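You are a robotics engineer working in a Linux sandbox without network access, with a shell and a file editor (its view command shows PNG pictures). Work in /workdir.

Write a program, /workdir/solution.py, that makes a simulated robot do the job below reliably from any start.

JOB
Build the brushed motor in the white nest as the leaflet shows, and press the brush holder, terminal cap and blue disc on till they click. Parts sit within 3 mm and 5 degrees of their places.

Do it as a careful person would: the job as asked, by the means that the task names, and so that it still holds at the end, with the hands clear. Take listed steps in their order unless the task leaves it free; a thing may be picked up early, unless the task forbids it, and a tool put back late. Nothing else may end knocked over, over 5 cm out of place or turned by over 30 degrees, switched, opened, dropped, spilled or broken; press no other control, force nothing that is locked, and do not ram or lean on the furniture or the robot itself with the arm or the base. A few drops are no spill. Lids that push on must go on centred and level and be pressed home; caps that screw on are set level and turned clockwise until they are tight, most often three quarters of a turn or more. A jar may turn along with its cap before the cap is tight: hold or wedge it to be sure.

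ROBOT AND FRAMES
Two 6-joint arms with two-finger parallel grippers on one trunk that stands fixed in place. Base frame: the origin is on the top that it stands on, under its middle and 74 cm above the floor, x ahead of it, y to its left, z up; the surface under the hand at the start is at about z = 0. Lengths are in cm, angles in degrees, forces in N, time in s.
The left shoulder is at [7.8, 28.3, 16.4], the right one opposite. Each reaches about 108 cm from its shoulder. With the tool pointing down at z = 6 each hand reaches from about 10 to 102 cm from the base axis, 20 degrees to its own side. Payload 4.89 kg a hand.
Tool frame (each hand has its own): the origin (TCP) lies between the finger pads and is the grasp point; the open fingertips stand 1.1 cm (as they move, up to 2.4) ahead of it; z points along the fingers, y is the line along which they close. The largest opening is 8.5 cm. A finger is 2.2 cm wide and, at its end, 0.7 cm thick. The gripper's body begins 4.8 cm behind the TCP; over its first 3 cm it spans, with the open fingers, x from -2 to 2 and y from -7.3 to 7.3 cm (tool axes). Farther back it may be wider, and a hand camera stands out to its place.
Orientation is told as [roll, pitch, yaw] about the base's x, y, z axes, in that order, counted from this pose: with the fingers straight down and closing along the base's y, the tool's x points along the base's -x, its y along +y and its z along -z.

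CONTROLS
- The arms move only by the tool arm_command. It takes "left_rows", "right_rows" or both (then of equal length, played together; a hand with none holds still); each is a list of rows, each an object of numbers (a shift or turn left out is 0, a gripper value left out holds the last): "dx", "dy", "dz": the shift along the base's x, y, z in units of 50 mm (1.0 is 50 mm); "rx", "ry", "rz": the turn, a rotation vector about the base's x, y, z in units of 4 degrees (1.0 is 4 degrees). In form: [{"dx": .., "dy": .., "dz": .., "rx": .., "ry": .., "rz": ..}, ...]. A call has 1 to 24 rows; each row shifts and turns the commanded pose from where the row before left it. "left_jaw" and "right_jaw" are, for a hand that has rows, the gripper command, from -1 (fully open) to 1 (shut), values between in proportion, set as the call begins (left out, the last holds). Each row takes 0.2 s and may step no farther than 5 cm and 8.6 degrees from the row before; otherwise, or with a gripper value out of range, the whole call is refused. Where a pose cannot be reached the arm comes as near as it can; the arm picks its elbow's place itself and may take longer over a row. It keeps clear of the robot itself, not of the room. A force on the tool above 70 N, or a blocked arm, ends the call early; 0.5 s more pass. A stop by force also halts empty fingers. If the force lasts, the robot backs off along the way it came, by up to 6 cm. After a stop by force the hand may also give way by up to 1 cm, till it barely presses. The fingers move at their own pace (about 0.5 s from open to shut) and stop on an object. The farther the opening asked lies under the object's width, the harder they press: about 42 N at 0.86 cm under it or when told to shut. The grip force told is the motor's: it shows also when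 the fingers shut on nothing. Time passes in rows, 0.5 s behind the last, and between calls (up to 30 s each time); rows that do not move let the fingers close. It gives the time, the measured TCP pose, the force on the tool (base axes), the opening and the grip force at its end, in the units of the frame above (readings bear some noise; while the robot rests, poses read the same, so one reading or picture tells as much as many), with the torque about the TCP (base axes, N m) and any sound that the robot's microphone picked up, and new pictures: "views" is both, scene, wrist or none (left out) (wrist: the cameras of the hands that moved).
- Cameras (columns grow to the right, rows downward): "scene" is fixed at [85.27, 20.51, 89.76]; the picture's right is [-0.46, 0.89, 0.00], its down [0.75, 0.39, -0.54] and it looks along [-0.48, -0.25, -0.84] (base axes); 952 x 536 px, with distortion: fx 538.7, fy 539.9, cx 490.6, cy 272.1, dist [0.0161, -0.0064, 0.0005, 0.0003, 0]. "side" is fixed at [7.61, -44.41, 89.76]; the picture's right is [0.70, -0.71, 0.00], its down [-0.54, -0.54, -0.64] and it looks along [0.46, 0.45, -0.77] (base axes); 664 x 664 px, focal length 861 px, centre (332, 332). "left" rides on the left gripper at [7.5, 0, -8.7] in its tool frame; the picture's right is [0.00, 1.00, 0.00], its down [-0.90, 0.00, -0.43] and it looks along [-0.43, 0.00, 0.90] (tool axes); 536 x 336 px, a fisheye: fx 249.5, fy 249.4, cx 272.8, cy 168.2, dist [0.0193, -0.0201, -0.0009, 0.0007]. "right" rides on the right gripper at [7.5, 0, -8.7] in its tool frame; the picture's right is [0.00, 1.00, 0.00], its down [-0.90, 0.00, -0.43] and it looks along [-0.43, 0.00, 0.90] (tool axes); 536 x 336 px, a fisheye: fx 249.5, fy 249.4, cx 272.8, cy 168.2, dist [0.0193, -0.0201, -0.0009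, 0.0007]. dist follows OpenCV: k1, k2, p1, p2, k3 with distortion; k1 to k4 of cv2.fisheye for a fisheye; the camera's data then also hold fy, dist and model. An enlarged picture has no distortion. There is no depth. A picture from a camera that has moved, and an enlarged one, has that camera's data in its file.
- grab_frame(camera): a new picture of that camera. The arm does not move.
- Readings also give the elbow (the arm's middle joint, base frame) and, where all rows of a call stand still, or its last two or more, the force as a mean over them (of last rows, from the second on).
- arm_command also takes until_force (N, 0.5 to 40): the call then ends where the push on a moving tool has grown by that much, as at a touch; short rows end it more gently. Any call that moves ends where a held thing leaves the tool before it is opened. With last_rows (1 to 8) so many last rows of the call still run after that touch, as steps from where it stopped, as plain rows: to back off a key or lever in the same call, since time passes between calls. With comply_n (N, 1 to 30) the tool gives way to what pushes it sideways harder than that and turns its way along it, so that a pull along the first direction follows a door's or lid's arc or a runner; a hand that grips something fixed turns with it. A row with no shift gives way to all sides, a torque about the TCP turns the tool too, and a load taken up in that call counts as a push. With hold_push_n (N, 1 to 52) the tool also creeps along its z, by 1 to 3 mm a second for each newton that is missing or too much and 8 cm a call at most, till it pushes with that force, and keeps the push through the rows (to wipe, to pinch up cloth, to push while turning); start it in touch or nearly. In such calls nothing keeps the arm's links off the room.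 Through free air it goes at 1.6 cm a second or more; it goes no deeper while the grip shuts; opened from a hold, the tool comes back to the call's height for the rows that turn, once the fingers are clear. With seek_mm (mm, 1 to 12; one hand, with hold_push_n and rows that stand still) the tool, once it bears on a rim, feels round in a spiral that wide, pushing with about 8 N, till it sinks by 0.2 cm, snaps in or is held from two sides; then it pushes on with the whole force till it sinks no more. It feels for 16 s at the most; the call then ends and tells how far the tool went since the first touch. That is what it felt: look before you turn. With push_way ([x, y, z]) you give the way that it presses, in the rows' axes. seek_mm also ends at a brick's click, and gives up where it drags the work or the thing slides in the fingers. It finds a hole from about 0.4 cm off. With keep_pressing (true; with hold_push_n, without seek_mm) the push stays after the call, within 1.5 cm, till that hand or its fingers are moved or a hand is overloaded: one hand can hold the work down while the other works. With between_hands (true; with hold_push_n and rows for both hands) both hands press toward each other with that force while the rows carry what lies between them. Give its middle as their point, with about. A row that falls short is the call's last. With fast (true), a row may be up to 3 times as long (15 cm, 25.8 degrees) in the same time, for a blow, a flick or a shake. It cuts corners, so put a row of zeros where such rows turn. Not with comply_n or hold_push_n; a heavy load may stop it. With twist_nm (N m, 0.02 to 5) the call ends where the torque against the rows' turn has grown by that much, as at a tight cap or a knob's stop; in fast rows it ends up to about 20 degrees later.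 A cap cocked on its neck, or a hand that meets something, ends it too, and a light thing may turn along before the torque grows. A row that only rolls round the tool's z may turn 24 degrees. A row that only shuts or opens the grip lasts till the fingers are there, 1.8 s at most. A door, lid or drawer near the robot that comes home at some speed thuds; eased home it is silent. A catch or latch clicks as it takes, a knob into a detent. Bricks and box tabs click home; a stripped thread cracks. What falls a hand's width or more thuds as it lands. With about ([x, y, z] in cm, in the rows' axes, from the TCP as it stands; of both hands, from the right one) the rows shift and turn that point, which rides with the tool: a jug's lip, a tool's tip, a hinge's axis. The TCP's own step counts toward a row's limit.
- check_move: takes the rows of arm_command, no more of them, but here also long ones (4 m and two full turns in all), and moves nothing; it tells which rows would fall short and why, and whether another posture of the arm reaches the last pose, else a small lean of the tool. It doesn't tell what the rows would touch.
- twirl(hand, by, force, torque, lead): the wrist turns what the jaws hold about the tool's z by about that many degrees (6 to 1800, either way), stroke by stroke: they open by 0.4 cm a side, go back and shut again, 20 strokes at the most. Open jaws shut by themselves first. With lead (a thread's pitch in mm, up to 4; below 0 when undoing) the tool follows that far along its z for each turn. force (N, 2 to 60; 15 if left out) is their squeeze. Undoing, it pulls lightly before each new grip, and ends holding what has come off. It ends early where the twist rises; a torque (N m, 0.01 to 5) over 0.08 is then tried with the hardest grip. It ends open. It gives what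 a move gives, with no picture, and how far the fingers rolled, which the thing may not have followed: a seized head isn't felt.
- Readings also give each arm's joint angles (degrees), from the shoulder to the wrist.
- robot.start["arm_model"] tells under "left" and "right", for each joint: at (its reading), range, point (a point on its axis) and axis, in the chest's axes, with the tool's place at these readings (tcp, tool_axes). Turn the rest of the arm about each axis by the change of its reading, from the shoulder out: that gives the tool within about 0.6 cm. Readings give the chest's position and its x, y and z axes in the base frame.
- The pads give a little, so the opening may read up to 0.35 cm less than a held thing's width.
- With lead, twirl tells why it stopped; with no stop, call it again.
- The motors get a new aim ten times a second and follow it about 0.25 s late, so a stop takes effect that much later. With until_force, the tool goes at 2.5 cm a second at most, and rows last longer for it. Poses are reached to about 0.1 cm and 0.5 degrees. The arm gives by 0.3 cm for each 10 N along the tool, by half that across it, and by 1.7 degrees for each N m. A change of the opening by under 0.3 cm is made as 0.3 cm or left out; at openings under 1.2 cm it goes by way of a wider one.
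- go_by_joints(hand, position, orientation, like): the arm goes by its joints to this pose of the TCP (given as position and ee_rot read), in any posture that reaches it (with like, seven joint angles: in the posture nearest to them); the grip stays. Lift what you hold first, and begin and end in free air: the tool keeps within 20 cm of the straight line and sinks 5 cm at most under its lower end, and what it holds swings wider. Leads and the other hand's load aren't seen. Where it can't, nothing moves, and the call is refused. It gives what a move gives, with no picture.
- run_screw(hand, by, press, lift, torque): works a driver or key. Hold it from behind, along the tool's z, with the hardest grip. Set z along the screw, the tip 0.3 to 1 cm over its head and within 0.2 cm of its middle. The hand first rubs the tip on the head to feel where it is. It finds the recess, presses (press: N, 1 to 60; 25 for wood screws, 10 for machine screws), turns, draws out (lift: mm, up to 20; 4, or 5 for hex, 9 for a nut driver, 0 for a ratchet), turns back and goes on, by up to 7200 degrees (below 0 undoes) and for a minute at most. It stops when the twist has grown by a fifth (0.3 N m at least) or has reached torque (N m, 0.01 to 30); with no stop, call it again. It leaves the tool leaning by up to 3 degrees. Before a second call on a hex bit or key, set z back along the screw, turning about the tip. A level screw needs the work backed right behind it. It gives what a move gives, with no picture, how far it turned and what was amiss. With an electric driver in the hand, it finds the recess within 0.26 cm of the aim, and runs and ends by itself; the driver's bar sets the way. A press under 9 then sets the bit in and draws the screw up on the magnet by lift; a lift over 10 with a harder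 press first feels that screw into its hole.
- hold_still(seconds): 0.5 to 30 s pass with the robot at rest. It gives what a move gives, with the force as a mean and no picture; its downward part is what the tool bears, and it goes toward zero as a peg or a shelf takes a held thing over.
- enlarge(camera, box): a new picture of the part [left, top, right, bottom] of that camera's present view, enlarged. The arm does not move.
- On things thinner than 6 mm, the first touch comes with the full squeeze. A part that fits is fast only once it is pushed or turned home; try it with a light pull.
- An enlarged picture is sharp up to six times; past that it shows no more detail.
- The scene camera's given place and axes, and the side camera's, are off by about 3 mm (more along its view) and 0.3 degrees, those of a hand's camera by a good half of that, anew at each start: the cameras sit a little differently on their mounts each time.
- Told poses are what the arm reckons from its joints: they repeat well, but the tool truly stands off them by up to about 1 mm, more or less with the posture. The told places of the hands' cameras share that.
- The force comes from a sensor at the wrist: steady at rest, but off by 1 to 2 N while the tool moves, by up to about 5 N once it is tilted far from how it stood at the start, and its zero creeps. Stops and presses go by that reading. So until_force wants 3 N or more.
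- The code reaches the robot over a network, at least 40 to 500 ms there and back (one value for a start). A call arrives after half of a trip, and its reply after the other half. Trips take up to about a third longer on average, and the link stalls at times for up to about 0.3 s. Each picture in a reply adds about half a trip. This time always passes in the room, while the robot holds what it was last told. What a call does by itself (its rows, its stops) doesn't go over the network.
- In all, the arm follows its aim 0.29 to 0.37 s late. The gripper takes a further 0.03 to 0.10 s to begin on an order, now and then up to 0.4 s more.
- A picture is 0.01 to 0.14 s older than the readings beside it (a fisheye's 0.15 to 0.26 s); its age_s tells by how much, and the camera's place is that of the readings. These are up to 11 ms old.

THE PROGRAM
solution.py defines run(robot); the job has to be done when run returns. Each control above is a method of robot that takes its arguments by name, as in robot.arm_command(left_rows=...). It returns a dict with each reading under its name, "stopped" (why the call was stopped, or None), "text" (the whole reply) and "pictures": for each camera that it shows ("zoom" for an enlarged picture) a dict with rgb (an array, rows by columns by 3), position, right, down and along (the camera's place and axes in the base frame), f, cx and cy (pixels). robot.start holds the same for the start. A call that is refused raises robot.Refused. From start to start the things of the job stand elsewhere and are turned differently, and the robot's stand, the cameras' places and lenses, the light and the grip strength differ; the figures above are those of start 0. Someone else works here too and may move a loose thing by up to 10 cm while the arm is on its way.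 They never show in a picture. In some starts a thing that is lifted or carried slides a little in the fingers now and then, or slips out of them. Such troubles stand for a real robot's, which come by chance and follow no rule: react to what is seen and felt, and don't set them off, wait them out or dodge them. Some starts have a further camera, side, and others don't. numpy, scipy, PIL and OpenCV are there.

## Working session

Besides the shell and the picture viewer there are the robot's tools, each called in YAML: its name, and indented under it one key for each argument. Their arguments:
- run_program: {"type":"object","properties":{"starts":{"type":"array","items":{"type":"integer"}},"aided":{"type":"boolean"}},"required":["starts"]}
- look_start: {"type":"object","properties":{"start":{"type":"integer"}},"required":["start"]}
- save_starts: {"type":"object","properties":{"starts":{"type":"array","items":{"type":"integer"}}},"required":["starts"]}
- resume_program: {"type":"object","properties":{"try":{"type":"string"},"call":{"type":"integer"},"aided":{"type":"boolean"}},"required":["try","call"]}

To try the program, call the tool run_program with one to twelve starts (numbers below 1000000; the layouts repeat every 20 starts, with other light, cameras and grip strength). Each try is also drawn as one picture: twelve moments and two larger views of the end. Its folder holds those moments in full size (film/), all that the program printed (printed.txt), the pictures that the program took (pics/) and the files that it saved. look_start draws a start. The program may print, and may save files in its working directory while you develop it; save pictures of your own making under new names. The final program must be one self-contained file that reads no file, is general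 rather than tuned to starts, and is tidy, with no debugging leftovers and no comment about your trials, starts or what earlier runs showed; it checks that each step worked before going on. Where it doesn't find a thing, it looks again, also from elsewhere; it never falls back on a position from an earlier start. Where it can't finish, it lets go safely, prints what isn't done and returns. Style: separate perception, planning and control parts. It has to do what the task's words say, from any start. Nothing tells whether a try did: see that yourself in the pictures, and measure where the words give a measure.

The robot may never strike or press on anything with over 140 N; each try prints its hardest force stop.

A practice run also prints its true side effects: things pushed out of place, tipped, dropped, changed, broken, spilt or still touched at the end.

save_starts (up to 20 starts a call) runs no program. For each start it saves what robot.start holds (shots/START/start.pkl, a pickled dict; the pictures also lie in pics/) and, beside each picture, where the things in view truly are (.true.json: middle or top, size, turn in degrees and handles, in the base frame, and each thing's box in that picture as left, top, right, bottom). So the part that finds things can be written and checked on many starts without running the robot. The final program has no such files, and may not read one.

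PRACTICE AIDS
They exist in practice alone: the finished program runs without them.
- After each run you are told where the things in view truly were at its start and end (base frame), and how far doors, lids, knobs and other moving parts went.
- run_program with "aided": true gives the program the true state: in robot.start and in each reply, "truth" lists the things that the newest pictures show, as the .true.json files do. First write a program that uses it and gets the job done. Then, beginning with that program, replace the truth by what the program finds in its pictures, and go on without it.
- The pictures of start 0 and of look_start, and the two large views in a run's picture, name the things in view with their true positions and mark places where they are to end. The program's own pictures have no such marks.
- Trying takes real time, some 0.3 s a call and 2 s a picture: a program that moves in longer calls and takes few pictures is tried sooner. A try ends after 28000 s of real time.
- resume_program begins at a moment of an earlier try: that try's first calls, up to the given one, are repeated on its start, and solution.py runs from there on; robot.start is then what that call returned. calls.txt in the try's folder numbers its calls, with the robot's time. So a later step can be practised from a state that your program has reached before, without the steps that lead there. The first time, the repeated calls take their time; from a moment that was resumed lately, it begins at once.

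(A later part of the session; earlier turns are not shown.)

```bash
cd /workdir && cat src/p2_perception.py
```

```text
# ======================================================================================
# Perception: colours find the parts, their round edges measure them
# ======================================================================================

CELL = 0.15  # the grid on which parts are searched for
SURE = 0.4  # a sighting with a lower score may well be something else


def camera_pose(shot):
    u, _, vt = np.linalg.svd(np.array([shot["right"], shot["down"], shot["along"]], float).T)
    return Pose(shot["position"], u @ vt)


def lens_pixels(lens, tangents):
    """Where directions fall in a hand camera's plain picture."""
    radius = np.linalg.norm(tangents, axis=-1, keepdims=True) + 1e-9
    if lens.get("model") == "fisheye":
        angle = np.arctan(radius)
        bent = angle * (1 + sum(k * angle ** (2 * i + 2) for i, k in enumerate(lens["dist"])))
        tangents = tangents * bent / radius
    return np.array([lens["cx"], lens["cy"]]) + lens["f"] * tangents


def sample(image, pixels):
    """The image's values at the pixels, and zero outside it."""
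    grid = pixels.astype(np.float32).reshape(-1, pixels.shape[-2], 2)
    values = cv2.remap(image, grid[..., 0], grid[..., 1], cv2.INTER_LINEAR)
    return values.reshape(pixels.shape[:-1] + image.shape[2:])


def ramp(value, zero, one):
    return np.clip((value - zero) / (one - zero), 0, 1)


def colour_maps(rgb):
    """How much each pixel has of each named colour; brightness counts from the bench's."""
    logs = np.log(cv2.GaussianBlur(rgb.astype(np.float32), (0, 0), 0.7) + 4)
    red, blue = logs[..., 0] - logs[..., 1], logs[..., 2] - logs[..., 1]
    green = ramp(red, -0.2, -0.35) * ramp(blue, 0.05, -0.1)
    bench = logs[..., 1][green > 0.9]
    light = logs[..., 1] - np.median(bench if bench.size > 2000 else logs[..., 1])
    grey = ramp(abs(red), 0.35, 0.2) * ramp(abs(blue + 0.05), 0.45, 0.3)
    return {"green": green * ramp(light, -1.4, -1.0), "grey": grey,
            "metal": ramp(red, -0.25, -0.1) * ramp(blue, 0.3, 0.15),
            "white": grey * ramp(light, -0.1, 0.15), "black": grey * ramp(light, 0.2, -0.1),
            "dark": ramp(light, -0.2, -0.6), "blue": ramp(blue, 0.15, 0.4),
            "yellow": ramp(blue, -0.3, -0.5) * ramp(red, -0.3, -0.1) * ramp(red, 0.6, 0.45),
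            "copper": ramp(blue, -0.2, -0.4) * ramp(red, 0.2, 0.4),
            "orange": ramp(blue, -0.2, -0.4) * ramp(red, 0.48, 0.62)}


class View:
    """An enlarged picture from a hand camera, with the hand as it stood."""

    def __init__(self, shot, mount_error, hand, opening):
        self.rgb, self.focus = shot["rgb"], shot["f"]
        self.centre = np.array([shot["cx"], shot["cy"]])
        self.told_camera = camera_pose(shot)
        self.camera = self.told_camera @ mount_error
        self.hand, self.opening = hand, opening

    @cached_property
    def colours(self):
        return colour_maps(self.rgb)

    @cached_property
    def gradients(self):
        """The products of the colour gradients: xx, xy and yy."""
        image = cv2.GaussianBlur(np.sqrt(self.rgb.astype(np.float32) / 255 + 0.01), (0, 0), 1.2)
        dy, dx = np.gradient(image, axis=(0, 1))
        return np.dstack([(a * b).sum(axis=2) for a, b in ((dx, dx), (dx, dy), (dy, dy))])

    def project(self, points):
        """The pixels of points in the camera's frame."""
        return self.centre + self.focus * points[..., :2] / np.maximum(points[..., 2:], 0.1)

    def pixels(self, points):
        return self.project(self.camera.to_inner(points))

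    def contrast(self, pixels, normals):
        """How much faster the colour changes across a line than along it."""
        xx, xy, yy = np.moveaxis(sample(self.gradients, pixels), -1, 0)
        across = normals[..., 0] ** 2 * xx + 2 * normals.prod(axis=-1) * xy + normals[..., 1] ** 2 * yy
        return np.maximum(np.sqrt(abs(across)) - np.sqrt(abs(xx + yy - across)), 0)

    def sees(self, points, bodies):
        """Which points lie in the picture, hidden neither by the fingers nor by the bodies."""
        pixels = self.pixels(points)
        seen = np.all((pixels > 3) & (pixels < np.array(self.rgb.shape[1::-1]) - 4), axis=-1)
        rays = unit(self.camera.p - points)
        for part, pose in bodies:
            spots = points[:, None] + np.arange(0.15, 13, 0.15)[:, None] * rays[:, None]
            seen &= ~part.contains(pose.to_inner(spots)).any(axis=1)
        start, way = self.hand.to_inner(points), rays @ self.hand.R + 1e-9
        for corners in finger_boxes(self.opening) + [[-0.1], [0.1]]:
            crossings = (corners[:, None] - start) / way
            enters, leaves = crossings.min(axis=0).max(axis=1), crossings.max(axis=0).min(axis=1)
            seen &= leaves < np.maximum(enters, 0)
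        return seen


class Outline:
    """The edges of a part that one view shows, to be laid onto the picture."""

    def __init__(self, view, part, pose, others=()):
        points, directions = part.edges
        eye = pose.to_inner(view.camera.p)
        if not pose.upright and np.hypot(*eye[:2]) > 0.8 * abs(eye[2]):
            points, directions = map(np.vstack, zip(part.edges, part.flanks(eye)))
        seen = view.sees(pose.to_outer(points), [(part, pose), *others])
        self.view, self.points, self.directions = view, points[seen], directions[seen]
        self.found = np.zeros(len(self.points), bool)

    def lay(self, pose, shifts=np.zeros(3)):
        """The edges' pixels and normals, for a pose and shifts in the camera's frame."""
        points = pose.to_outer(self.points)
        along = (self.view.project(points + 0.01 * self.directions @ pose.R.T)
                 - self.view.project(points))
        normals = along[:, ::-1] * [1, -1] / (np.linalg.norm(along, axis=1, keepdims=True) + 1e-9)
        return self.view.project(points + shifts[..., None, :]), normals

    def scores(self, pose, shifts):
        """How well the edges lie on the picture's, for each shift of the pose."""
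        camera = self.view.camera
        contrast = self.view.contrast(*self.lay(camera.inverse() @ pose, shifts @ camera.R))
        return (contrast / (contrast + 0.01)).sum(axis=1) / max(len(self.points), 40)

    def best_of(self, poses, shifts):
        """Of all poses with all shifts, the one that lies best on the picture's edges."""
        scores = [self.scores(pose, shifts) for pose in poses]
        i, j = np.unravel_index(np.argmax(scores), (len(poses), len(shifts)))
        return poses[i].shifted(shifts[j])

    def snap(self, pose, reach):
        """Pairs each edge point with a strong and near edge within reach pixels."""
        pixels, self.normals = self.lay(pose)
        steps = np.arange(-reach, reach + 0.1, 0.25)
        normals = self.normals[:, None]
        contrast = self.view.contrast(pixels[:, None] + steps[:, None] * normals, normals)
        contrast = ndimage.gaussian_filter1d(contrast, 2, axis=1, mode="nearest")
        middle, steps = contrast[:, 1:-1], steps[1:-1]
        peaks = (middle >= contrast[:, :-2]) & (middle > contrast[:, 2:]) & (middle > 0.004)
        weights = peaks * np.sqrt(middle) * np.exp(-(steps / reach) ** 2)
        self.found = peaks.any(axis=1)
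        self.targets = pixels + steps[weights.argmax(axis=1), None] * self.normals

    def misses(self, pose):
        gaps = self.view.project(pose.to_outer(self.points)) - self.targets
        return (gaps * self.normals).sum(axis=1)[self.found]

    def support(self, pose):
        """The share of the edge points that have an edge of the picture at their place."""
        near = max(1.0, 0.02 * self.view.focus / pose.p[2])
        return np.sum(abs(self.misses(pose)) < near) / max(len(self.points), 40)


def fit_outlines(outlines, poses_of, spread, reaches=(4, 3, 2.5), blur=3.0):
    """Finds the values, about spread in size, for which poses_of lays the outlines best.

    Neighbouring edge points err together, so each counts as being off by blur pixels.
    Before each round the edges are paired anew within its reach, unless that is zero.
    """
    def misses(values, tolerance):
        gaps = np.concatenate([o.misses(pose) for o, pose in zip(outlines, poses_of(values))])
        softened = np.sign(gaps) * tolerance * np.sqrt(np.log1p((gaps / tolerance) ** 2))
        return np.concatenate([softened / blur, values / spread])

    values = np.zeros(len(spread))
    for reach in reaches:
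        if reach:
            for outline, pose in zip(outlines, poses_of(values)):
                outline.snap(pose, reach)
        values = least_squares(misses, values, x_scale=spread, args=(reach / 3 or 20,)).x
    return values, np.mean([o.support(pose) for o, pose in zip(outlines, poses_of(values))])


def grid(reach, step, *directions):
    """Shifts that cover a line or a square."""
    steps = np.arange(-math.ceil(reach / step), math.ceil(reach / step) + 1) * step
    return np.stack(np.meshgrid(*[steps] * len(directions)), -1).reshape(
        -1, len(directions)) @ np.array(directions, float)


def measure_standing(view, part, guess, reach, others=()):
    """The pose of an upright part within reach of the guess, and its edges' support."""
    outline = Outline(view, part, guess, others)
    if len(outline.points) < 20:
        return guess, 0.0
    step = max(2.5 * np.linalg.norm(guess.p - view.camera.p) / view.focus, reach / 30)
    start = outline.best_of([guess], grid(reach, min(step, 0.1), heading(0), heading(90)))
    if part.plate:
        start = outline.best_of([start.turned(yaw * UP) for yaw in np.arange(-90, 90, 0.6)],
                                np.zeros((1, 3)))
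    outline = Outline(view, part, start, others)
    if len(outline.points) < 20:
        return guess, 0.0

    def pose_of(values):
        return start.shifted([values[0], values[1], 0]).turned(values[2] * UP)

    values, support = fit_outlines([outline], lambda v: [view.camera.inverse() @ pose_of(v)],
                                   np.array([1.0, 1.0, 5.0 if part.plate else 1e-3]))
    return pose_of(values), support


def measure_fallen(view, part, guesses, reach):
    """The pose of a part that has tipped over, near one of the guesses, and its edges' support."""
    shifts, starts = grid(reach, max(0.08, reach / 9), heading(0), heading(90)), []
    for guess in guesses:
        outline = Outline(view, part, guess)
        if len(outline.points) >= 20:
            scores = outline.scores(guess, shifts)
            starts.append((scores.max(), guess.shifted(shifts[scores.argmax()])))

    def refine(start):
        def pose_of(values):
            rotation = values[3] * UP + values[4] * start.R[:, 1]
            return start.turned(rotation, part.middle(start)).shifted(values[:3])

        values, support = fit_outlines(
            [Outline(view, part, start)], lambda v: [view.camera.inverse() @ pose_of(v)],
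            np.array([1.0, 1.0, 0.15, 10.0, 3.0]), reaches=(6, 4, 2.5))
        return pose_of(values), support

    starts.sort(key=lambda start: -start[0])
    return max((refine(start) for _, start in starts[:6]), key=lambda fit: fit[1],
               default=(guesses[0], 0.0))


def fallen_guesses(part, place, tilts, yaw=0.0, spread=180.0):
    """Poses in which the part may lie at the place, tipped toward about yaw."""
    step = min(10, 25 / part.fallen_grip[1])
    return [part.tipped(place, yaw + turned, tilt) for tilt in tilts
            for turned in (np.arange(-spread, spread, step * (1 if 45 < tilt < 135 else 3))
                           if tilt < 175 else [0])]


def measure_held(view, part, held):
    """The pose of a part in the tool's frame, from near held, and its edges' support."""
    foot = Pose(-part.rings[0][1] * UP)

    def refine(start):
        top = start @ foot.inverse()

        def pose_of(values):
            return top.shifted(view.hand.R @ values[:3]).turned(view.hand.R @ values[3:]) @ foot

        values, support = fit_outlines(
            [Outline(view, part, start)], lambda v: [view.camera.inverse() @ pose_of(v)],
            np.array([0.3, 0.2, 0.3, 0.7, 2.0, 1e-3]))
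        return pose_of(values), support

    pose = view.hand @ held
    outline, top = Outline(view, part, pose), pose @ foot.inverse()
    near = refine(outline.best_of([pose], grid(0.3, 0.03, heading(0), heading(90))))
    # Between the pads the part can only slide in their plane and swing about the closing line.
    closing, ray = view.hand.R[:, 1], unit(top.p - view.camera.p)
    slides = grid(1.2, 0.03, unit(np.cross(ray, closing)))[:, None] + grid(1.2, 0.2, ray)
    slid = outline.best_of([top.turned(pitch * closing) @ foot for pitch in range(-20, 21, 2)],
                           slides.reshape(-1, 3))
    far = refine(slid)
    pose, support = far if far[1] > near[1] + 0.05 else near
    return view.hand.inverse() @ pose, support


def measure_on_motor(view, part, seat, others, heights):
    """The pose of a part near the motor's axis at one of the heights, and its edges' support."""
    fits = []
    for height in heights:
        start = seat.shifted(height * UP)
        outline = Outline(view, part, start, others)
        if len(outline.points) < 20:
            continue
        shifts = grid(0.12, 0.04, heading(0), heading(90))[:, None] + grid(0.15, 0.05, UP)
        start = outline.best_of([start], shifts.reshape(-1, 3))
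        values, support = fit_outlines([outline], lambda v: [view.camera.inverse() @ start.shifted(v)],
                                       np.array([0.1, 0.1, 0.2]))
        fits.append((start.shifted(values), support))
    return max(fits, key=lambda fit: fit[1], default=(seat, 0.0))


def measure_turn(view, part, pose):
    """The pose, turned about its axis onto the nearest of the part's marks."""
    if not part.marks:
        return pose
    colour, inner, outer, height, first, number = part.marks
    angles = np.arange(0, 360, 0.5)
    points = np.linspace(inner, outer, 12)[:, None, None] * np.array([*map(heading, first + angles)])
    amount = sample(view.colours[colour], view.pixels(pose.to_outer(points + height * UP))).mean(0)
    period = 360 / number
    rough = np.angle(amount @ np.exp(2j * np.pi * angles / period), deg=True) / number
    # Each mark counts the same, so that the sides that the camera sees of them cancel.
    offsets = wrap(angles - rough, period)
    marks = np.round((angles - rough) / period).astype(int) % number
    amount = amount * (abs(offsets) < 40)
    weights, moments = np.bincount(marks, amount), np.bincount(marks, amount * offsets)
    seen = weights > 0.1 * weights.max()
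    if seen.sum() < 2:
        return None
    return pose @ Pose([0, 0, 0], turn((rough + np.mean(moments[seen] / weights[seen])) * UP))


def outline_of_nest(view, nest, built):
    """The nest's edges paired with the picture's, however far along its view the camera is off."""
    best, best_support = None, 0.4
    for depth in sorted(np.arange(-1.3, 1.35, 0.13), key=abs):
        guess = nest.shifted(depth * view.camera.R[:, 2])
        pose, support = measure_standing(view, NEST, guess, 1.0, motor_bodies(guess, built))
        if support > best_support:
            best, best_support = pose, support
        if best_support > 0.7:
            break
    if best is None:
        return None
    outline = Outline(view, NEST, best, motor_bodies(best, built))
    outline.snap(view.camera.inverse() @ best, 4)
    return outline


def calibrate(views, nest, built):
    """How a camera sits on its mount and where the nest stands, from views all round it."""
    outlines = list(filter(None, (outline_of_nest(view, nest, built) for view in views)))
    if len(outlines) < 3:
        return None

    def unknowns(values):
        return (Pose(values[:3], turn(values[3:6])),
                nest.shifted([values[6], values[7], 0]).turned(values[8:]))

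    def poses_of(values):
        error, pose = unknowns(values)
        return [(outline.view.told_camera @ error).inverse() @ pose for outline in outlines]

    spread = np.array([0.2, 0.2, 0.35, 0.2, 0.2, 0.2, 1.0, 1.0, 0.1, 0.1, 5.0])
    values, support = fit_outlines(outlines, poses_of, spread, reaches=(0, 4, 3), blur=5.0)
    return unknowns(values) if support > 0.5 else None


def motor_bodies(nest, built):
    return [(part, nest @ Pose(part.seat * UP)) for part in built]


def ring_kernel(inner, outer):
    """A mean over a ring, on the search grid."""
    cells = math.ceil(outer / CELL) + 1
    radius = CELL * np.hypot(*np.mgrid[-cells:cells + 1, -cells:cells + 1])
    kernel = ramp(radius, outer + CELL / 2, outer - CELL / 2)
    if inner:
        kernel *= ramp(radius, inner - CELL / 2, inner + CELL / 2)
    return (kernel / kernel.sum()).astype(np.float32)


def likeness(view, colours, middle, reach):
    """Places on a grid around the middle, and how well the rings of colour match there."""
    rim = math.ceil(max(colour[2] for colour in colours) / CELL) + 1
    steps = CELL * np.arange(-round(reach / CELL) - rim, round(reach / CELL) + rim + 1)
    places = np.stack(np.meshgrid(middle[0] + steps, middle[1] + steps, [middle[2]]), -1)[:, :, 0]
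    match, shares = 1.0, 0.0
    for colour, inner, outer, height, least in colours:
        plane = sample(view.colours[colour], view.pixels(places + height * UP))
        share = cv2.filter2D(plane, -1, ring_kernel(inner, outer))
        match, shares = match * np.clip(share / least, 0, 1), shares + share / len(colours)
    return places[rim:-rim, rim:-rim], (match * (0.9 + 0.1 * shares))[rim:-rim, rim:-rim]


def likely_places(view, colours, height):
    """The places in a wide view where the rings of colour match, best first, and how well."""
    places, match = likeness(view, colours, view.camera.at_height(height).p, 0.75 * view.camera.p[2])
    peaks = np.argwhere((match == ndimage.maximum_filter(match, 21)) & (match > 0.3))
    return sorted(((places[i, j], match[i, j]) for i, j in peaks), key=lambda peak: -peak[1])


def shows_foot(view, part, pose):
    """Whether a lying part turns its foot to the camera, where the pose has its top."""
    if not part.face or not 60 < pose.tilt < 120:
        return False
    colour, inner, outer, height, least = part.face
    around = np.array([*map(heading, range(0, 360, 5))])
    points = pose.to_outer(np.linspace(inner, outer, 8)[:, None, None] * around + height * UP)
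    facing = unit(view.camera.p - pose.to_outer(height * UP)) @ pose.R[:, 2]
    return facing > 0.15 and sample(view.colours[colour], view.pixels(points)).mean() < least


def recognise(view, part, guess, reach):
    """The pose of the part within reach of the guess, or None if it is not there."""
    if guess.upright:
        pose, support = measure_standing(view, part, guess, reach)
        on_bench = guess.p[2] < 1
        if support < 0.4 or (on_bench and likeness(view, part.colours, pose.p, CELL)[1].max() < 0.4):
            return None
        return measure_turn(view, part, pose)
    guesses = fallen_guesses(part, part.middle(guess), part.falls, guess.yaw, 20)
    pose, support = measure_fallen(view, part, guesses, reach)
    if support < 0.3 or pose.upright:
        return None
    return pose.turned(180 * UP, part.middle(pose)) if shows_foot(view, part, pose) else pose


@dataclass
class Sighting:
    part: Part
    pose: Pose
    score: float
    camera: np.ndarray

    @cached_property
    def sight_line(self):
        """Points on the line from the bench through what was seen, most of the way to the camera."""
        spot = (self.pose.p + self.part.colours[0][3] * UP if self.pose.upright
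                else self.part.middle(self.pose))
        ray = unit(self.camera - spot)
        return spot + np.arange(-spot[2], 25, 0.25)[:, None] * ray / ray[2]

    def falls_on(self, part, pose):
        """Whether what was seen may just as well be a piece of the other part."""
        return part.distance(pose.to_inner(self.sight_line)).min() < 0

    def matches(self, part, pose, reach=1.5):
        return (self.part is part and self.pose.upright == pose.upright
                and apart(self.pose, pose) < reach)


def search(view, part):
    """The places in a wide view that look like the upright part."""
    sightings = []
    for place, match in likely_places(view, part.colours, part.rest)[:8]:
        guess = Pose(place, turn([0, 0, 90]))
        if view.sees(guess.to_outer(part.edges[0]), ()).mean() > 0.9:
            pose, support = measure_standing(view, part, guess, 0.6)
            sightings.append(Sighting(part, pose, match * support, view.camera.p))
    return sightings


def search_fallen(view, part, stands_alone):
    """The places in a wide view that look like the part tipped over and like nothing else."""
    sightings = []
    for place, match in likely_places(view, part.fallen_colours, 0):
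        guesses = fallen_guesses(part, place, part.falls)
        if (len(sightings) < 4 and stands_alone(Sighting(part, guesses[-1], match, view.camera.p))
                and view.sees(place + part.radius * grid(1, 1, heading(0), heading(90)), ()).all()):
            pose, support = measure_fallen(view, part, guesses, 1.2)
            sightings.append(Sighting(part, pose, match * support, view.camera.p))
    return sightings


class Scene:
    """What the pictures so far tell of the bench."""
    SEARCH_ORDER = (NEST, DISC, ROTOR, CAP, BRUSH_HOLDER, SLEEVE, MAGNET, CAN)  # plainest first
    CORNER, SIZE = np.array([-30.0, -80.0]), (140, 160)  # of the bench's map, in cells of 1 cm

    def __init__(self):
        self.sightings, self.doubts, self.fixtures, self.built = [], [], {}, []
        self.bare = np.zeros(self.SIZE, bool)
        self.cells = np.dstack([*(np.indices(self.SIZE) + self.CORNER[:, None, None]), 0 * self.bare])

    def take_in(self, view):
        """Notes the bare bench and the standing parts that a wide view shows."""
        self.bare |= sample(view.colours["green"], view.pixels(self.cells)) > 0.7
        for part in self.SEARCH_ORDER:
            if part in self.built or part in self.fixtures:
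                continue
            fresh = search(view, part)
            for old in self.sightings:
                if (old.part is part and old.pose.upright
                        and not any(new.matches(part, old.pose) for new in fresh)
                        and view.sees(old.pose.to_outer(1.5 * part.edges[0]), ()).all()):
                    old.score *= 0.3
            self.add(fresh)

    def take_in_fallen(self, view, part):
        """Notes where a wide view may show the part tipped over."""
        others = [other for other in self.places().items() if other[0] is not part]
        clutter = self.clutter()

        def stands_alone(seen):
            return (self.read(clutter, seen.sight_line).max() < 0
                    and not any(seen.falls_on(*other) for other in others))

        self.add(search_fallen(view, part, stands_alone))

    def add(self, sightings):
        for seen in sightings:
            seen.score *= 0.3 ** sum(seen.matches(*doubt, reach=0.7) for doubt in self.doubts)
        self.sightings += sightings

    def doubt(self, part, pose):
        """Notes that the part is not at that place."""
        self.doubts.append((part, pose))
        for old in self.sightings:
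            if old.matches(part, pose):
                old.score *= 0.05

    def confirm(self, part, pose):
        """Notes a place that a close view has shown."""
        self.forget(part)
        self.sightings.append(Sighting(part, pose, 0.8, pose.p + 30 * UP))
        if part is ROTOR:
            self.fixtures.setdefault(STAND, pose.at_height(0))

    def forget(self, part):
        self.sightings = [old for old in self.sightings if old.part is not part]
        self.doubts = [doubt for doubt in self.doubts if doubt[0] is not part]

    def places(self, least_score=0.15):
        """The likeliest pose of each thing; no two are given the same spot of a picture."""
        places = dict(self.fixtures)
        if NEST in places:
            places.update(motor_bodies(places[NEST], self.built))
        for part in self.SEARCH_ORDER:
            free = [seen for seen in self.sightings
                    if seen.part is part and part not in places and seen.score > least_score
                    and not any(seen.falls_on(*other) for other in places.items())]
            if free:
                places[part] = max(free, key=lambda seen: seen.score).pose
            if part is ROTOR and free:
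                places.setdefault(STAND, places[ROTOR].at_height(0))
        return places

    def clutter(self):
        """A map of how deep each cell lies in a large patch that is neither bench nor a part."""
        covered = ~self.bare
        for part, pose in self.places(SURE).items():
            covered &= part.distance(pose.at_height(0).to_inner(self.cells)) > 1.5
        patches, _ = ndimage.label(ndimage.binary_opening(covered, np.ones((3, 3))))
        covered = (patches > 0) & (np.bincount(patches.ravel())[patches] > 60)
        return ndimage.distance_transform_edt(covered) - ndimage.distance_transform_edt(~covered)

    def read(self, bench_map, points):
        return ndimage.map_coordinates(bench_map, (points[:, :2] - self.CORNER).T, order=1,
                                       mode="nearest")
```

```bash
cd /workdir && cat src/p3_planning.py src/p4_control.py
```

```text
# ======================================================================================
# Planning: how to hold the hand and which way to go, clear of everything on the bench
# ======================================================================================

HOVER = 18.0  # a height of the TCP at which the fingertips clear the whole motor
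HIGH = 38.0  # a height of the TCP at which the hand clears the leaflet
WRIST_RANGE = 165.0
LEANING_WRIST_RANGE = 80.0  # within this, the wrist of a leaning hand stays clear of the bench
MOST_LEAN = 75.0
SPARE_OPENING = 1.5  # how much wider than a part the fingers open


def hand_points(opening):
    """Points spread through the gripper and its camera, in the tool's frame."""
    points = []
    for low, high in [*finger_boxes(opening), *HAND_BOXES]:
        pitch = 0.8 if low[2] > -7 else 1.6
        lines = [np.linspace(a, b, math.ceil((b - a) / pitch) + 1) for a, b in zip(low, high)]
        points.append(np.stack(np.meshgrid(*lines), -1).reshape(-1, 3))
    return np.concatenate(points)


def straightened(tool):
    return Pose(tool.p, tool_axes(tool.yaw))


def lowest(pose, points):
    return pose.to_outer(points)[:, 2].min()


class Obstacles:
    """The known things as solids, and whatever else covers the bench as steep hills."""

    def __init__(self, scene, leave_out=()):
        self.scene, depth = scene, scene.clutter()
        self.bodies = [body for body in scene.places(least_score=0.02).items()
                       if body[0] not in leave_out]
        self.hills = np.minimum(np.where(depth > 0, 5 + 1.4 * depth, 5 + 3 * depth), 28)

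    def gap(self, points):
        """About how near the points come to any obstacle other than the bench."""
        hills = self.scene.read(self.hills, points)
        low = points[points[:, 2] < points[:, 2].min() + 18]
        return min([(points[:, 2] - hills).min() / 2]
                   + [part.distance(pose.to_inner(low)).min() for part, pose in self.bodies])


def arm_polar(arm, point):
    """The arm's swing about its base, and its stretch, with the wrist over the point."""
    offset = (np.asarray(point) - arm.base)[:2]
    distance = max(np.linalg.norm(offset), WRIST_OFFSET)
    swing = bearing(offset) + SIDES[arm.side] * math.degrees(math.asin(WRIST_OFFSET / distance))
    return swing, math.sqrt(distance ** 2 - WRIST_OFFSET ** 2)


def arm_swing(arm, pose):
    return arm_polar(arm, pose.to_outer([0, 0, -WRIST_BACK]))[0]


def wrist_turn(arm, pose):
    return wrap(pose.yaw - arm_swing(arm, pose))


def pulled_in(arm, pose):
    """The upright pose, drawn toward the arm's base if it is too far out for its height."""
    excess = arm_polar(arm, pose.p)[1] - 10 - math.sqrt(79 ** 2 - (pose.p[2] + 8) ** 2)
    return pose.shifted(max(excess, 0) * unit(arm.base - pose.at_height(0).p))


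def arc_path(arm, swing, stretch):
    """Poses that take the hand up, then round the arm's base."""
    path = [pulled_in(arm, arm.aim.at_height(HIGH))]
    swing0, stretch0 = arm_polar(arm, path[0].p)
    twist0 = wrist_turn(arm, path[0])
    count = math.ceil(max(abs(swing - swing0) / 4, abs(stretch - stretch0) / 2.5,
                          abs(swing - swing0 - twist0) / 7.5, 1))
    for share in np.linspace(0, 1, count + 1)[1:]:
        angle = swing0 + share * (swing - swing0)
        place = (arm.base + (stretch0 + share * (stretch - stretch0)) * heading(angle)
                 + WRIST_OFFSET * heading(angle - 90 * SIDES[arm.side]) + HIGH * UP)
        path.append(Pose(place, tool_axes(angle + (1 - share) * twist0)))
    return path


def glide(arm, start, goal):
    """Poses on the line to the goal, turning the way that keeps the wrist within its range."""
    first, last = (arm_swing(arm, pose) + wrist_turn(arm, pose) for pose in (start, goal))
    unturned = start.turned(-first * UP), goal.turned(-last * UP)
    shares = np.linspace(0, 1, int(abs(last - first) / 100) + 2)[1:]
    return [unturned[0].toward(unturned[1], s).turned((first + s * (last - first)) * UP)
            for s in shares]


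def routes(arm, obstacles, start, goal, points):
    """Ways up, across and down to the goal that keep the points clear; the lowest come first."""
    middle = start.toward(goal, 0.5)
    detour = Pose([max(middle.p[0] + 8, 24), 0.5 * middle.p[1], 0], middle.R)
    least = max(start.p[2], goal.p[2])
    for stops in ([goal], [detour, goal]):
        for height in [*np.arange(least, HIGH, 3.0), max(HIGH, least)]:
            path = [start.at_height(height)]
            for stop in stops:
                path += glide(arm, path[-1], stop.at_height(height))
            if all(obstacles.gap(a.toward(b, share).to_outer(points)) > 0.6
                   for a, b in zip(path, path[1:]) for share in np.linspace(0, 1, 13)):
                yield path + [goal]
                break


def best_first(arm, obstacles, choices, points):
    """Of (tool pose, cost) choices, the poses with room round them: roomy and cheap first."""
    ranked = []
    for pose, cost in choices:
        gap, wrist = obstacles.gap(pose.to_outer(points)), wrist_turn(arm, pose)
        if gap > 0.1 and abs(wrist) < (WRIST_RANGE if pose.tilt > 140 else LEANING_WRIST_RANGE):
            effort = abs(wrist - wrist_turn(arm, arm.aim)) / 400 + abs(wrist) / 400
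            ranked.append((cost + effort - 2 * min(gap, 1.5), pose))
    return [pose for _, pose in sorted(ranked, key=lambda entry: entry[0])]


def standing_grasps(part, pose, turn_known):
    """Grasps from straight above, each with its cost."""
    width, height = part.grip
    place = pose.p + (height + tip_reach(width)) * UP
    # With two marks lined up toward the camera, their turn is read best.
    lined_up = turn_known and part.marks and part.marks[-1] == 2
    first = pose.yaw if lined_up else 0
    return [(Pose(place, tool_axes(first + yaw)), abs(wrap(yaw, 180)) / 60 if lined_up else 0)
            for yaw in range(0, 360, 15)]


def leaning_grasps(part, pose):
    """Grasps across a fallen part that lean toward its top, each with its cost."""
    choices, width = [], part.width(pose)
    for yaw in range(0, 360, 30) if pose.tilt > 172 else [180]:
        for lean in (30, 15, 0):
            axes = tool_axes(pose.yaw + yaw, -min(lean, pose.tilt))
            tool = Pose(part.middle(pose) + (0.8 - tip_reach(width)) * axes[:, 2], axes)
            lift = max(0.15 - lowest(tool, hand_points(width)), 0)
            choices.append((tool.shifted(lift * UP), -lean / 10))
    return choices


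def grasps(arm, scene, part, pose, turn_known):
    """Tool poses for taking the part, the best first."""
    choices = standing_grasps(part, pose, turn_known) if pose.upright else leaning_grasps(part, pose)
    obstacles = Obstacles(scene, leave_out=(part, STAND) if part is ROTOR and pose.upright else (part,))
    return best_first(arm, obstacles, choices, hand_points(part.width(pose) + SPARE_OPENING))


def put_downs(arm, scene, part, held):
    """Tool poses for setting a fallen part down as upright as the hand can lean, the best first."""
    lean = min(180 - held.tilt, MOST_LEAN)
    hand, load = hand_points(arm.opening + SPARE_OPENING), held.to_outer(part.hull)
    choices = []
    for shift in grid(16, 4, heading(0), heading(90)):
        place = arm.aim.at_height(0).p + shift
        for yaw in (-50, 0, 50):
            tool = Pose(place, tool_axes(arm_polar(arm, place)[0] + yaw, lean))
            height = max(0.2 - lowest(tool, hand), -lowest(tool, load))
            choices.append((tool.shifted(height * UP), np.linalg.norm(shift) / 30))
    # The part gets room to drop flat and to be taken again.
    room = held.to_outer(np.vstack([part.hull * [k, k, 1] for k in (0.3, 1, 1.7, 2.4)]))
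    return best_first(arm, Obstacles(scene, (part,)), choices, np.vstack([hand, room]))


def seats(arm, scene, part, held):
    """The part's poses in the finished motor that suit the hand, the best first."""
    number = part.marks[-1] if part.marks else 24
    poses = [arm.nest @ Pose(part.seat * UP, turn(360 / number * i * UP)) for i in range(number)]
    obstacles = Obstacles(scene, leave_out=(part, NEST, *scene.built))
    tools = best_first(arm, obstacles, [(pose @ held.inverse(), 0) for pose in poses],
                       hand_points(arm.opening + SPARE_OPENING))
    return [tool @ held for tool in tools]


def deepest(part, seat, held):
    """Where letting down ends: a little past the seat, but with the fingers out of the can."""
    tool, height = seat @ held.inverse(), -0.5
    if part in (MAGNET, ROTOR):
        fingers = tool.to_outer(hand_points(part.grip[0]))
        over_can = fingers[np.linalg.norm((fingers - seat.p)[:, :2], axis=1) < CAN.radius + 0.15]
        height = max(height, part.entry + 0.1 - over_can[:, 2].min())
    return tool.shifted(height * UP)


def press_poses(arm, scene, part):
    """Tool poses with the fingertips on the seated part's top, the best first."""
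    opening, height = part.press
    place = arm.nest.to_outer((part.seat + height + tip_reach(opening)) * UP)
    # The fingers stand on both sides of the cap's tabs.
    choices = [(Pose(place, tool_axes(arm.nest.yaw + yaw)), 0)
               for yaw in range(0, 360, 180 if part is CAP else 30)]
    obstacles = Obstacles(scene, leave_out=(part, NEST, *scene.built))
    return best_first(arm, obstacles, choices, hand_points(opening))


def inspection_poses(arm):
    """Tool poses from which the camera sees the motor's top; the first is the nearest."""
    place, swing = arm.nest.at_height(HOVER).p, arm_polar(arm, arm.nest.p)[0]
    wrist = wrist_turn(arm, arm.aim)
    return [Pose(place, tool_axes(arm.aim.yaw)),
            Pose(place, tool_axes(swing + wrist - math.copysign(90, wrist)))]


def lookouts(arm):
    """Tool poses from which the camera overlooks the bench; the first four cover its middle."""
    places = ((42, 18, 0), (42, -18, 0), (22, -20, 0), (24, 14, 0), (32, 0, 90), (40, 36, 0),
              (36, -36, 0), (58, 20, 0), (58, -20, 0))
    return [pulled_in(arm, Pose([x, SIDES[arm.side] * y, 34], tool_axes(yaw)))
            for x, y, yaw in places]


def calibration_poses(arm, scene, nest):
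    """Tool poses from which the camera sees the nest from different sides and heights."""
    obstacles, points = Obstacles(scene), hand_points(arm.opening)
    swing, poses = arm_polar(arm, nest.p)[0], []
    for yaw, offset in ((-150, (7, 0, 16)), (-90, (0, 0, 8)), (-45, (0, 6, 24)), (0, (0, 0, 8)),
                        (90, (0, 0, 8)), (135, (0, 6, 24))):
        pose = Pose(nest.p + turn((swing + yaw) * UP) @ offset, tool_axes(swing + yaw))
        while obstacles.gap(pose.to_outer(points)) < 1.5 and pose.p[2] < HIGH:
            pose = pose.shifted(UP)
        poses.append(pose)
    return poses
# ======================================================================================
# Control: moving, gripping and taking pictures
# ======================================================================================

ROW_SHIFT, ROW_TURN, MOST_ROWS = 5.0, 4.0, 24  # the rows' units, and rows in a call
GIVE = np.array([0.012, 0.012, 0.033])  # how far the upright tool yields to each newton


class Trouble(Exception):
    """A step did not work."""


def row(shift=(0, 0, 0), rotation=(0, 0, 0)):
    values = [*np.divide(shift, ROW_SHIFT), *np.divide(rotation, ROW_TURN)]
    return dict(zip(("dx", "dy", "dz", "rx", "ry", "rz"), map(float, values)))


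def rows_between(start, end, step, turn_step):
    shift, rotation = end.p - start.p, turn_between(start.R, end.R)
    count = math.ceil(max(np.linalg.norm(shift) / step, np.linalg.norm(rotation) / turn_step, 1))
    return [row(shift / count, rotation / count)] * count


class Arm:
    """One arm with its gripper and its camera."""

    def __init__(self, robot, side):
        self.robot, self.side = robot, side
        self.base = np.array([*robot.start["arm_model"][side]["point"][0][:2], 0.0])
        self.reading = robot.start
        self.aim = self.pose
        self.lens = robot.start["pictures"][side]
        self.mounts = [self.pose.inverse() @ camera_pose(self.lens)]  # as told with each picture
        self.mount_error = Pose([0, 0, 0])
        self.nest = None  # where this arm's own readings put the nest
        self.force_in_air = np.zeros(3)
        self.clicks = 0

    @property
    def pose(self):
        angles = self.reading[f"{self.side}_ee_rot"]
        axes = Rotation.from_euler("xyz", angles, degrees=True).as_matrix() @ FINGERS_DOWN
        return Pose(self.reading[f"{self.side}_position"], axes)

    @property
    def opening(self):
        return self.reading[f"{self.side}_opening"]

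    @property
    def force(self):
        return np.array(self.reading[f"{self.side}_contact_force"]) - self.force_in_air

    @property
    def camera_on_tool(self):
        return Pose(np.median([mount.p for mount in self.mounts], axis=0),
                    Rotation.from_matrix([mount.R for mount in self.mounts]).mean().as_matrix())

    def seat(self, part):
        return self.nest @ Pose(part.seat * UP)

    def call(self, control, **arguments):
        try:
            return getattr(self.robot, control)(**arguments)
        except self.robot.Refused as refusal:
            raise Trouble(f"{control} was refused: {refusal}") from refusal

    def command(self, rows, opening=None, **options):
        """Sends one call and keeps track of the commanded pose; returns why it stopped."""
        if opening is not None:
            options[f"{self.side}_jaw"] = float(np.clip(1 - 2 * opening / FULL_OPENING, -1, 1))
        self.reading = self.call("arm_command", **{f"{self.side}_rows": rows}, **options)
        self.clicks += any("heard" in line and ("snap" in line or "click" in line)
                           for line in self.reading["text"].splitlines())
        for r in rows:
            self.aim = Pose(self.aim.p + ROW_SHIFT * np.array([r["dx"], r["dy"], r["dz"]]),
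                            turn(ROW_TURN * np.array([r["rx"], r["ry"], r["rz"]])) @ self.aim.R)
        # The joints land a little beside their aim, so small differences are averaged.
        measured = self.pose
        gap = measured.p - self.aim.p
        twist = np.linalg.norm(turn_between(self.aim.R, measured.R))
        self.aim = Pose(self.aim.p + gap * np.where(abs(gap) < 0.15, 0.3, 1.0),
                        self.aim.toward(measured, 0.3 if twist < 1 else 1.0).R)
        return self.reading["stopped"]

    def follow(self, path, step=4.0, opening=None, rest_between=True):
        """Goes through the poses in free air and comes to rest."""
        rows, here = [], self.aim
        for pose in path:
            if np.linalg.norm([pose.p - here.p, turn_between(here.R, pose.R)]) > 0.01:
                rows += rows_between(here, pose, step, 8.0) + [row()] * rest_between
                here = pose
        rows.append(row())
        for first in range(0, len(rows), MOST_ROWS):
            if self.command(rows[first:first + MOST_ROWS], opening):
                raise Trouble(self.reading["stopped"])
        if 0.3 < np.linalg.norm(self.pose.p - here.p) < 3:
            self.command(rows_between(self.aim, here, step, 8.0) + [row()])
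        if np.linalg.norm(self.pose.p - here.p) > 0.5:
            raise Trouble(f"the {self.side} arm did not get where it was sent")

    def tare(self):
        """Takes the present force reading, in free air, as zero."""
        self.force_in_air = self.force_in_air + self.force

    def can_follow(self, path):
        """Whether the arm reaches all of the path without meeting the robot itself."""
        rows = []
        for start, end in zip([self.aim, *path], path):
            rows += rows_between(start, end, 200.0, 180.0)
        try:
            reply = self.call("check_move", **{f"{self.side}_rows": rows})
        except Trouble:
            return False
        return "fall short" not in reply["text"]

    def feel_to(self, pose, force):
        """Goes straight to the pose until something pushes back; returns whether it did."""
        length = np.linalg.norm(pose.p - self.aim.p)
        rows = rows_between(self.aim, pose, max(0.25, length / (MOST_ROWS - 1)), 2.0)
        return bool(self.command(rows, until_force=force))

    def push(self, force):
        """Presses straight down with a steady force, giving way to what pushes sideways."""
        aside = np.clip(GIVE * self.force * [1, 1, 0], -0.1, 0.1) * (self.force[2] > 10)
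        self.command([row(aside)] + [row()] * 5, hold_push_n=force, push_way=[0, 0, -1])

    def seek(self):
        """Presses down lightly and feels round in a spiral until the tool sinks."""
        self.command([row()] * 2, hold_push_n=8, seek_mm=5, push_way=[0, 0, -1])

    def ease_off(self):
        """Takes back a push, which outlasts the call that made it."""
        for _ in range(5):
            if max(self.force[2], *abs(self.force[:2])) < 3.5:
                break
            self.command([row(GIVE * np.maximum(self.force, [-20, -20, 0])), row()])

    def set_opening(self, opening):
        self.command([row()], opening)

    def release(self):
        """Opens a little if the fingers are squeezing."""
        if self.reading[f"{self.side}_grip_force"] > 5:
            self.set_opening(self.opening + SPARE_OPENING)

    def picture(self, u, v, half):
        """An enlarged view; u, v and half are tangents of angles from the camera's axis."""
        height, width = self.lens["rgb"].shape[:2]
        ends = lens_pixels(self.lens, np.array([[u - half, v], [u + half, v]]))
        left = float(np.clip(ends[0, 0], 0, width - 20))
        right = float(np.clip(ends[1, 0], left + 16, width))
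        middle = float(np.clip(ends[:, 1].mean(), 6, height - 6))
        reply = self.call("enlarge", camera=self.side, box=[left, middle - 6, right, middle + 6])
        shot = reply["pictures"]["zoom"]
        self.mounts.append(self.pose.inverse() @ camera_pose(shot))
        hand = camera_pose(shot) @ self.camera_on_tool.inverse()
        return View(shot, self.mount_error, hand, self.opening)

    def look_at(self, point, radius):
        """An enlarged view of a ball around the point."""
        x, y, z = (self.pose @ self.camera_on_tool).to_inner(point)
        return self.picture(x / z, y / z, radius * math.hypot(x, y, z) / z ** 2)

    def look_at_part(self, part, pose, margin):
        spread = part.height * (0.22 if pose.upright else 0.55)
        return self.look_at(pose.to_outer(0.65 * part.height * UP), part.radius + spread + margin)

    def look_around(self):
        """A wide view of the bench under and around the hand."""
        return self.picture(0.0, -0.55, 0.72)
```

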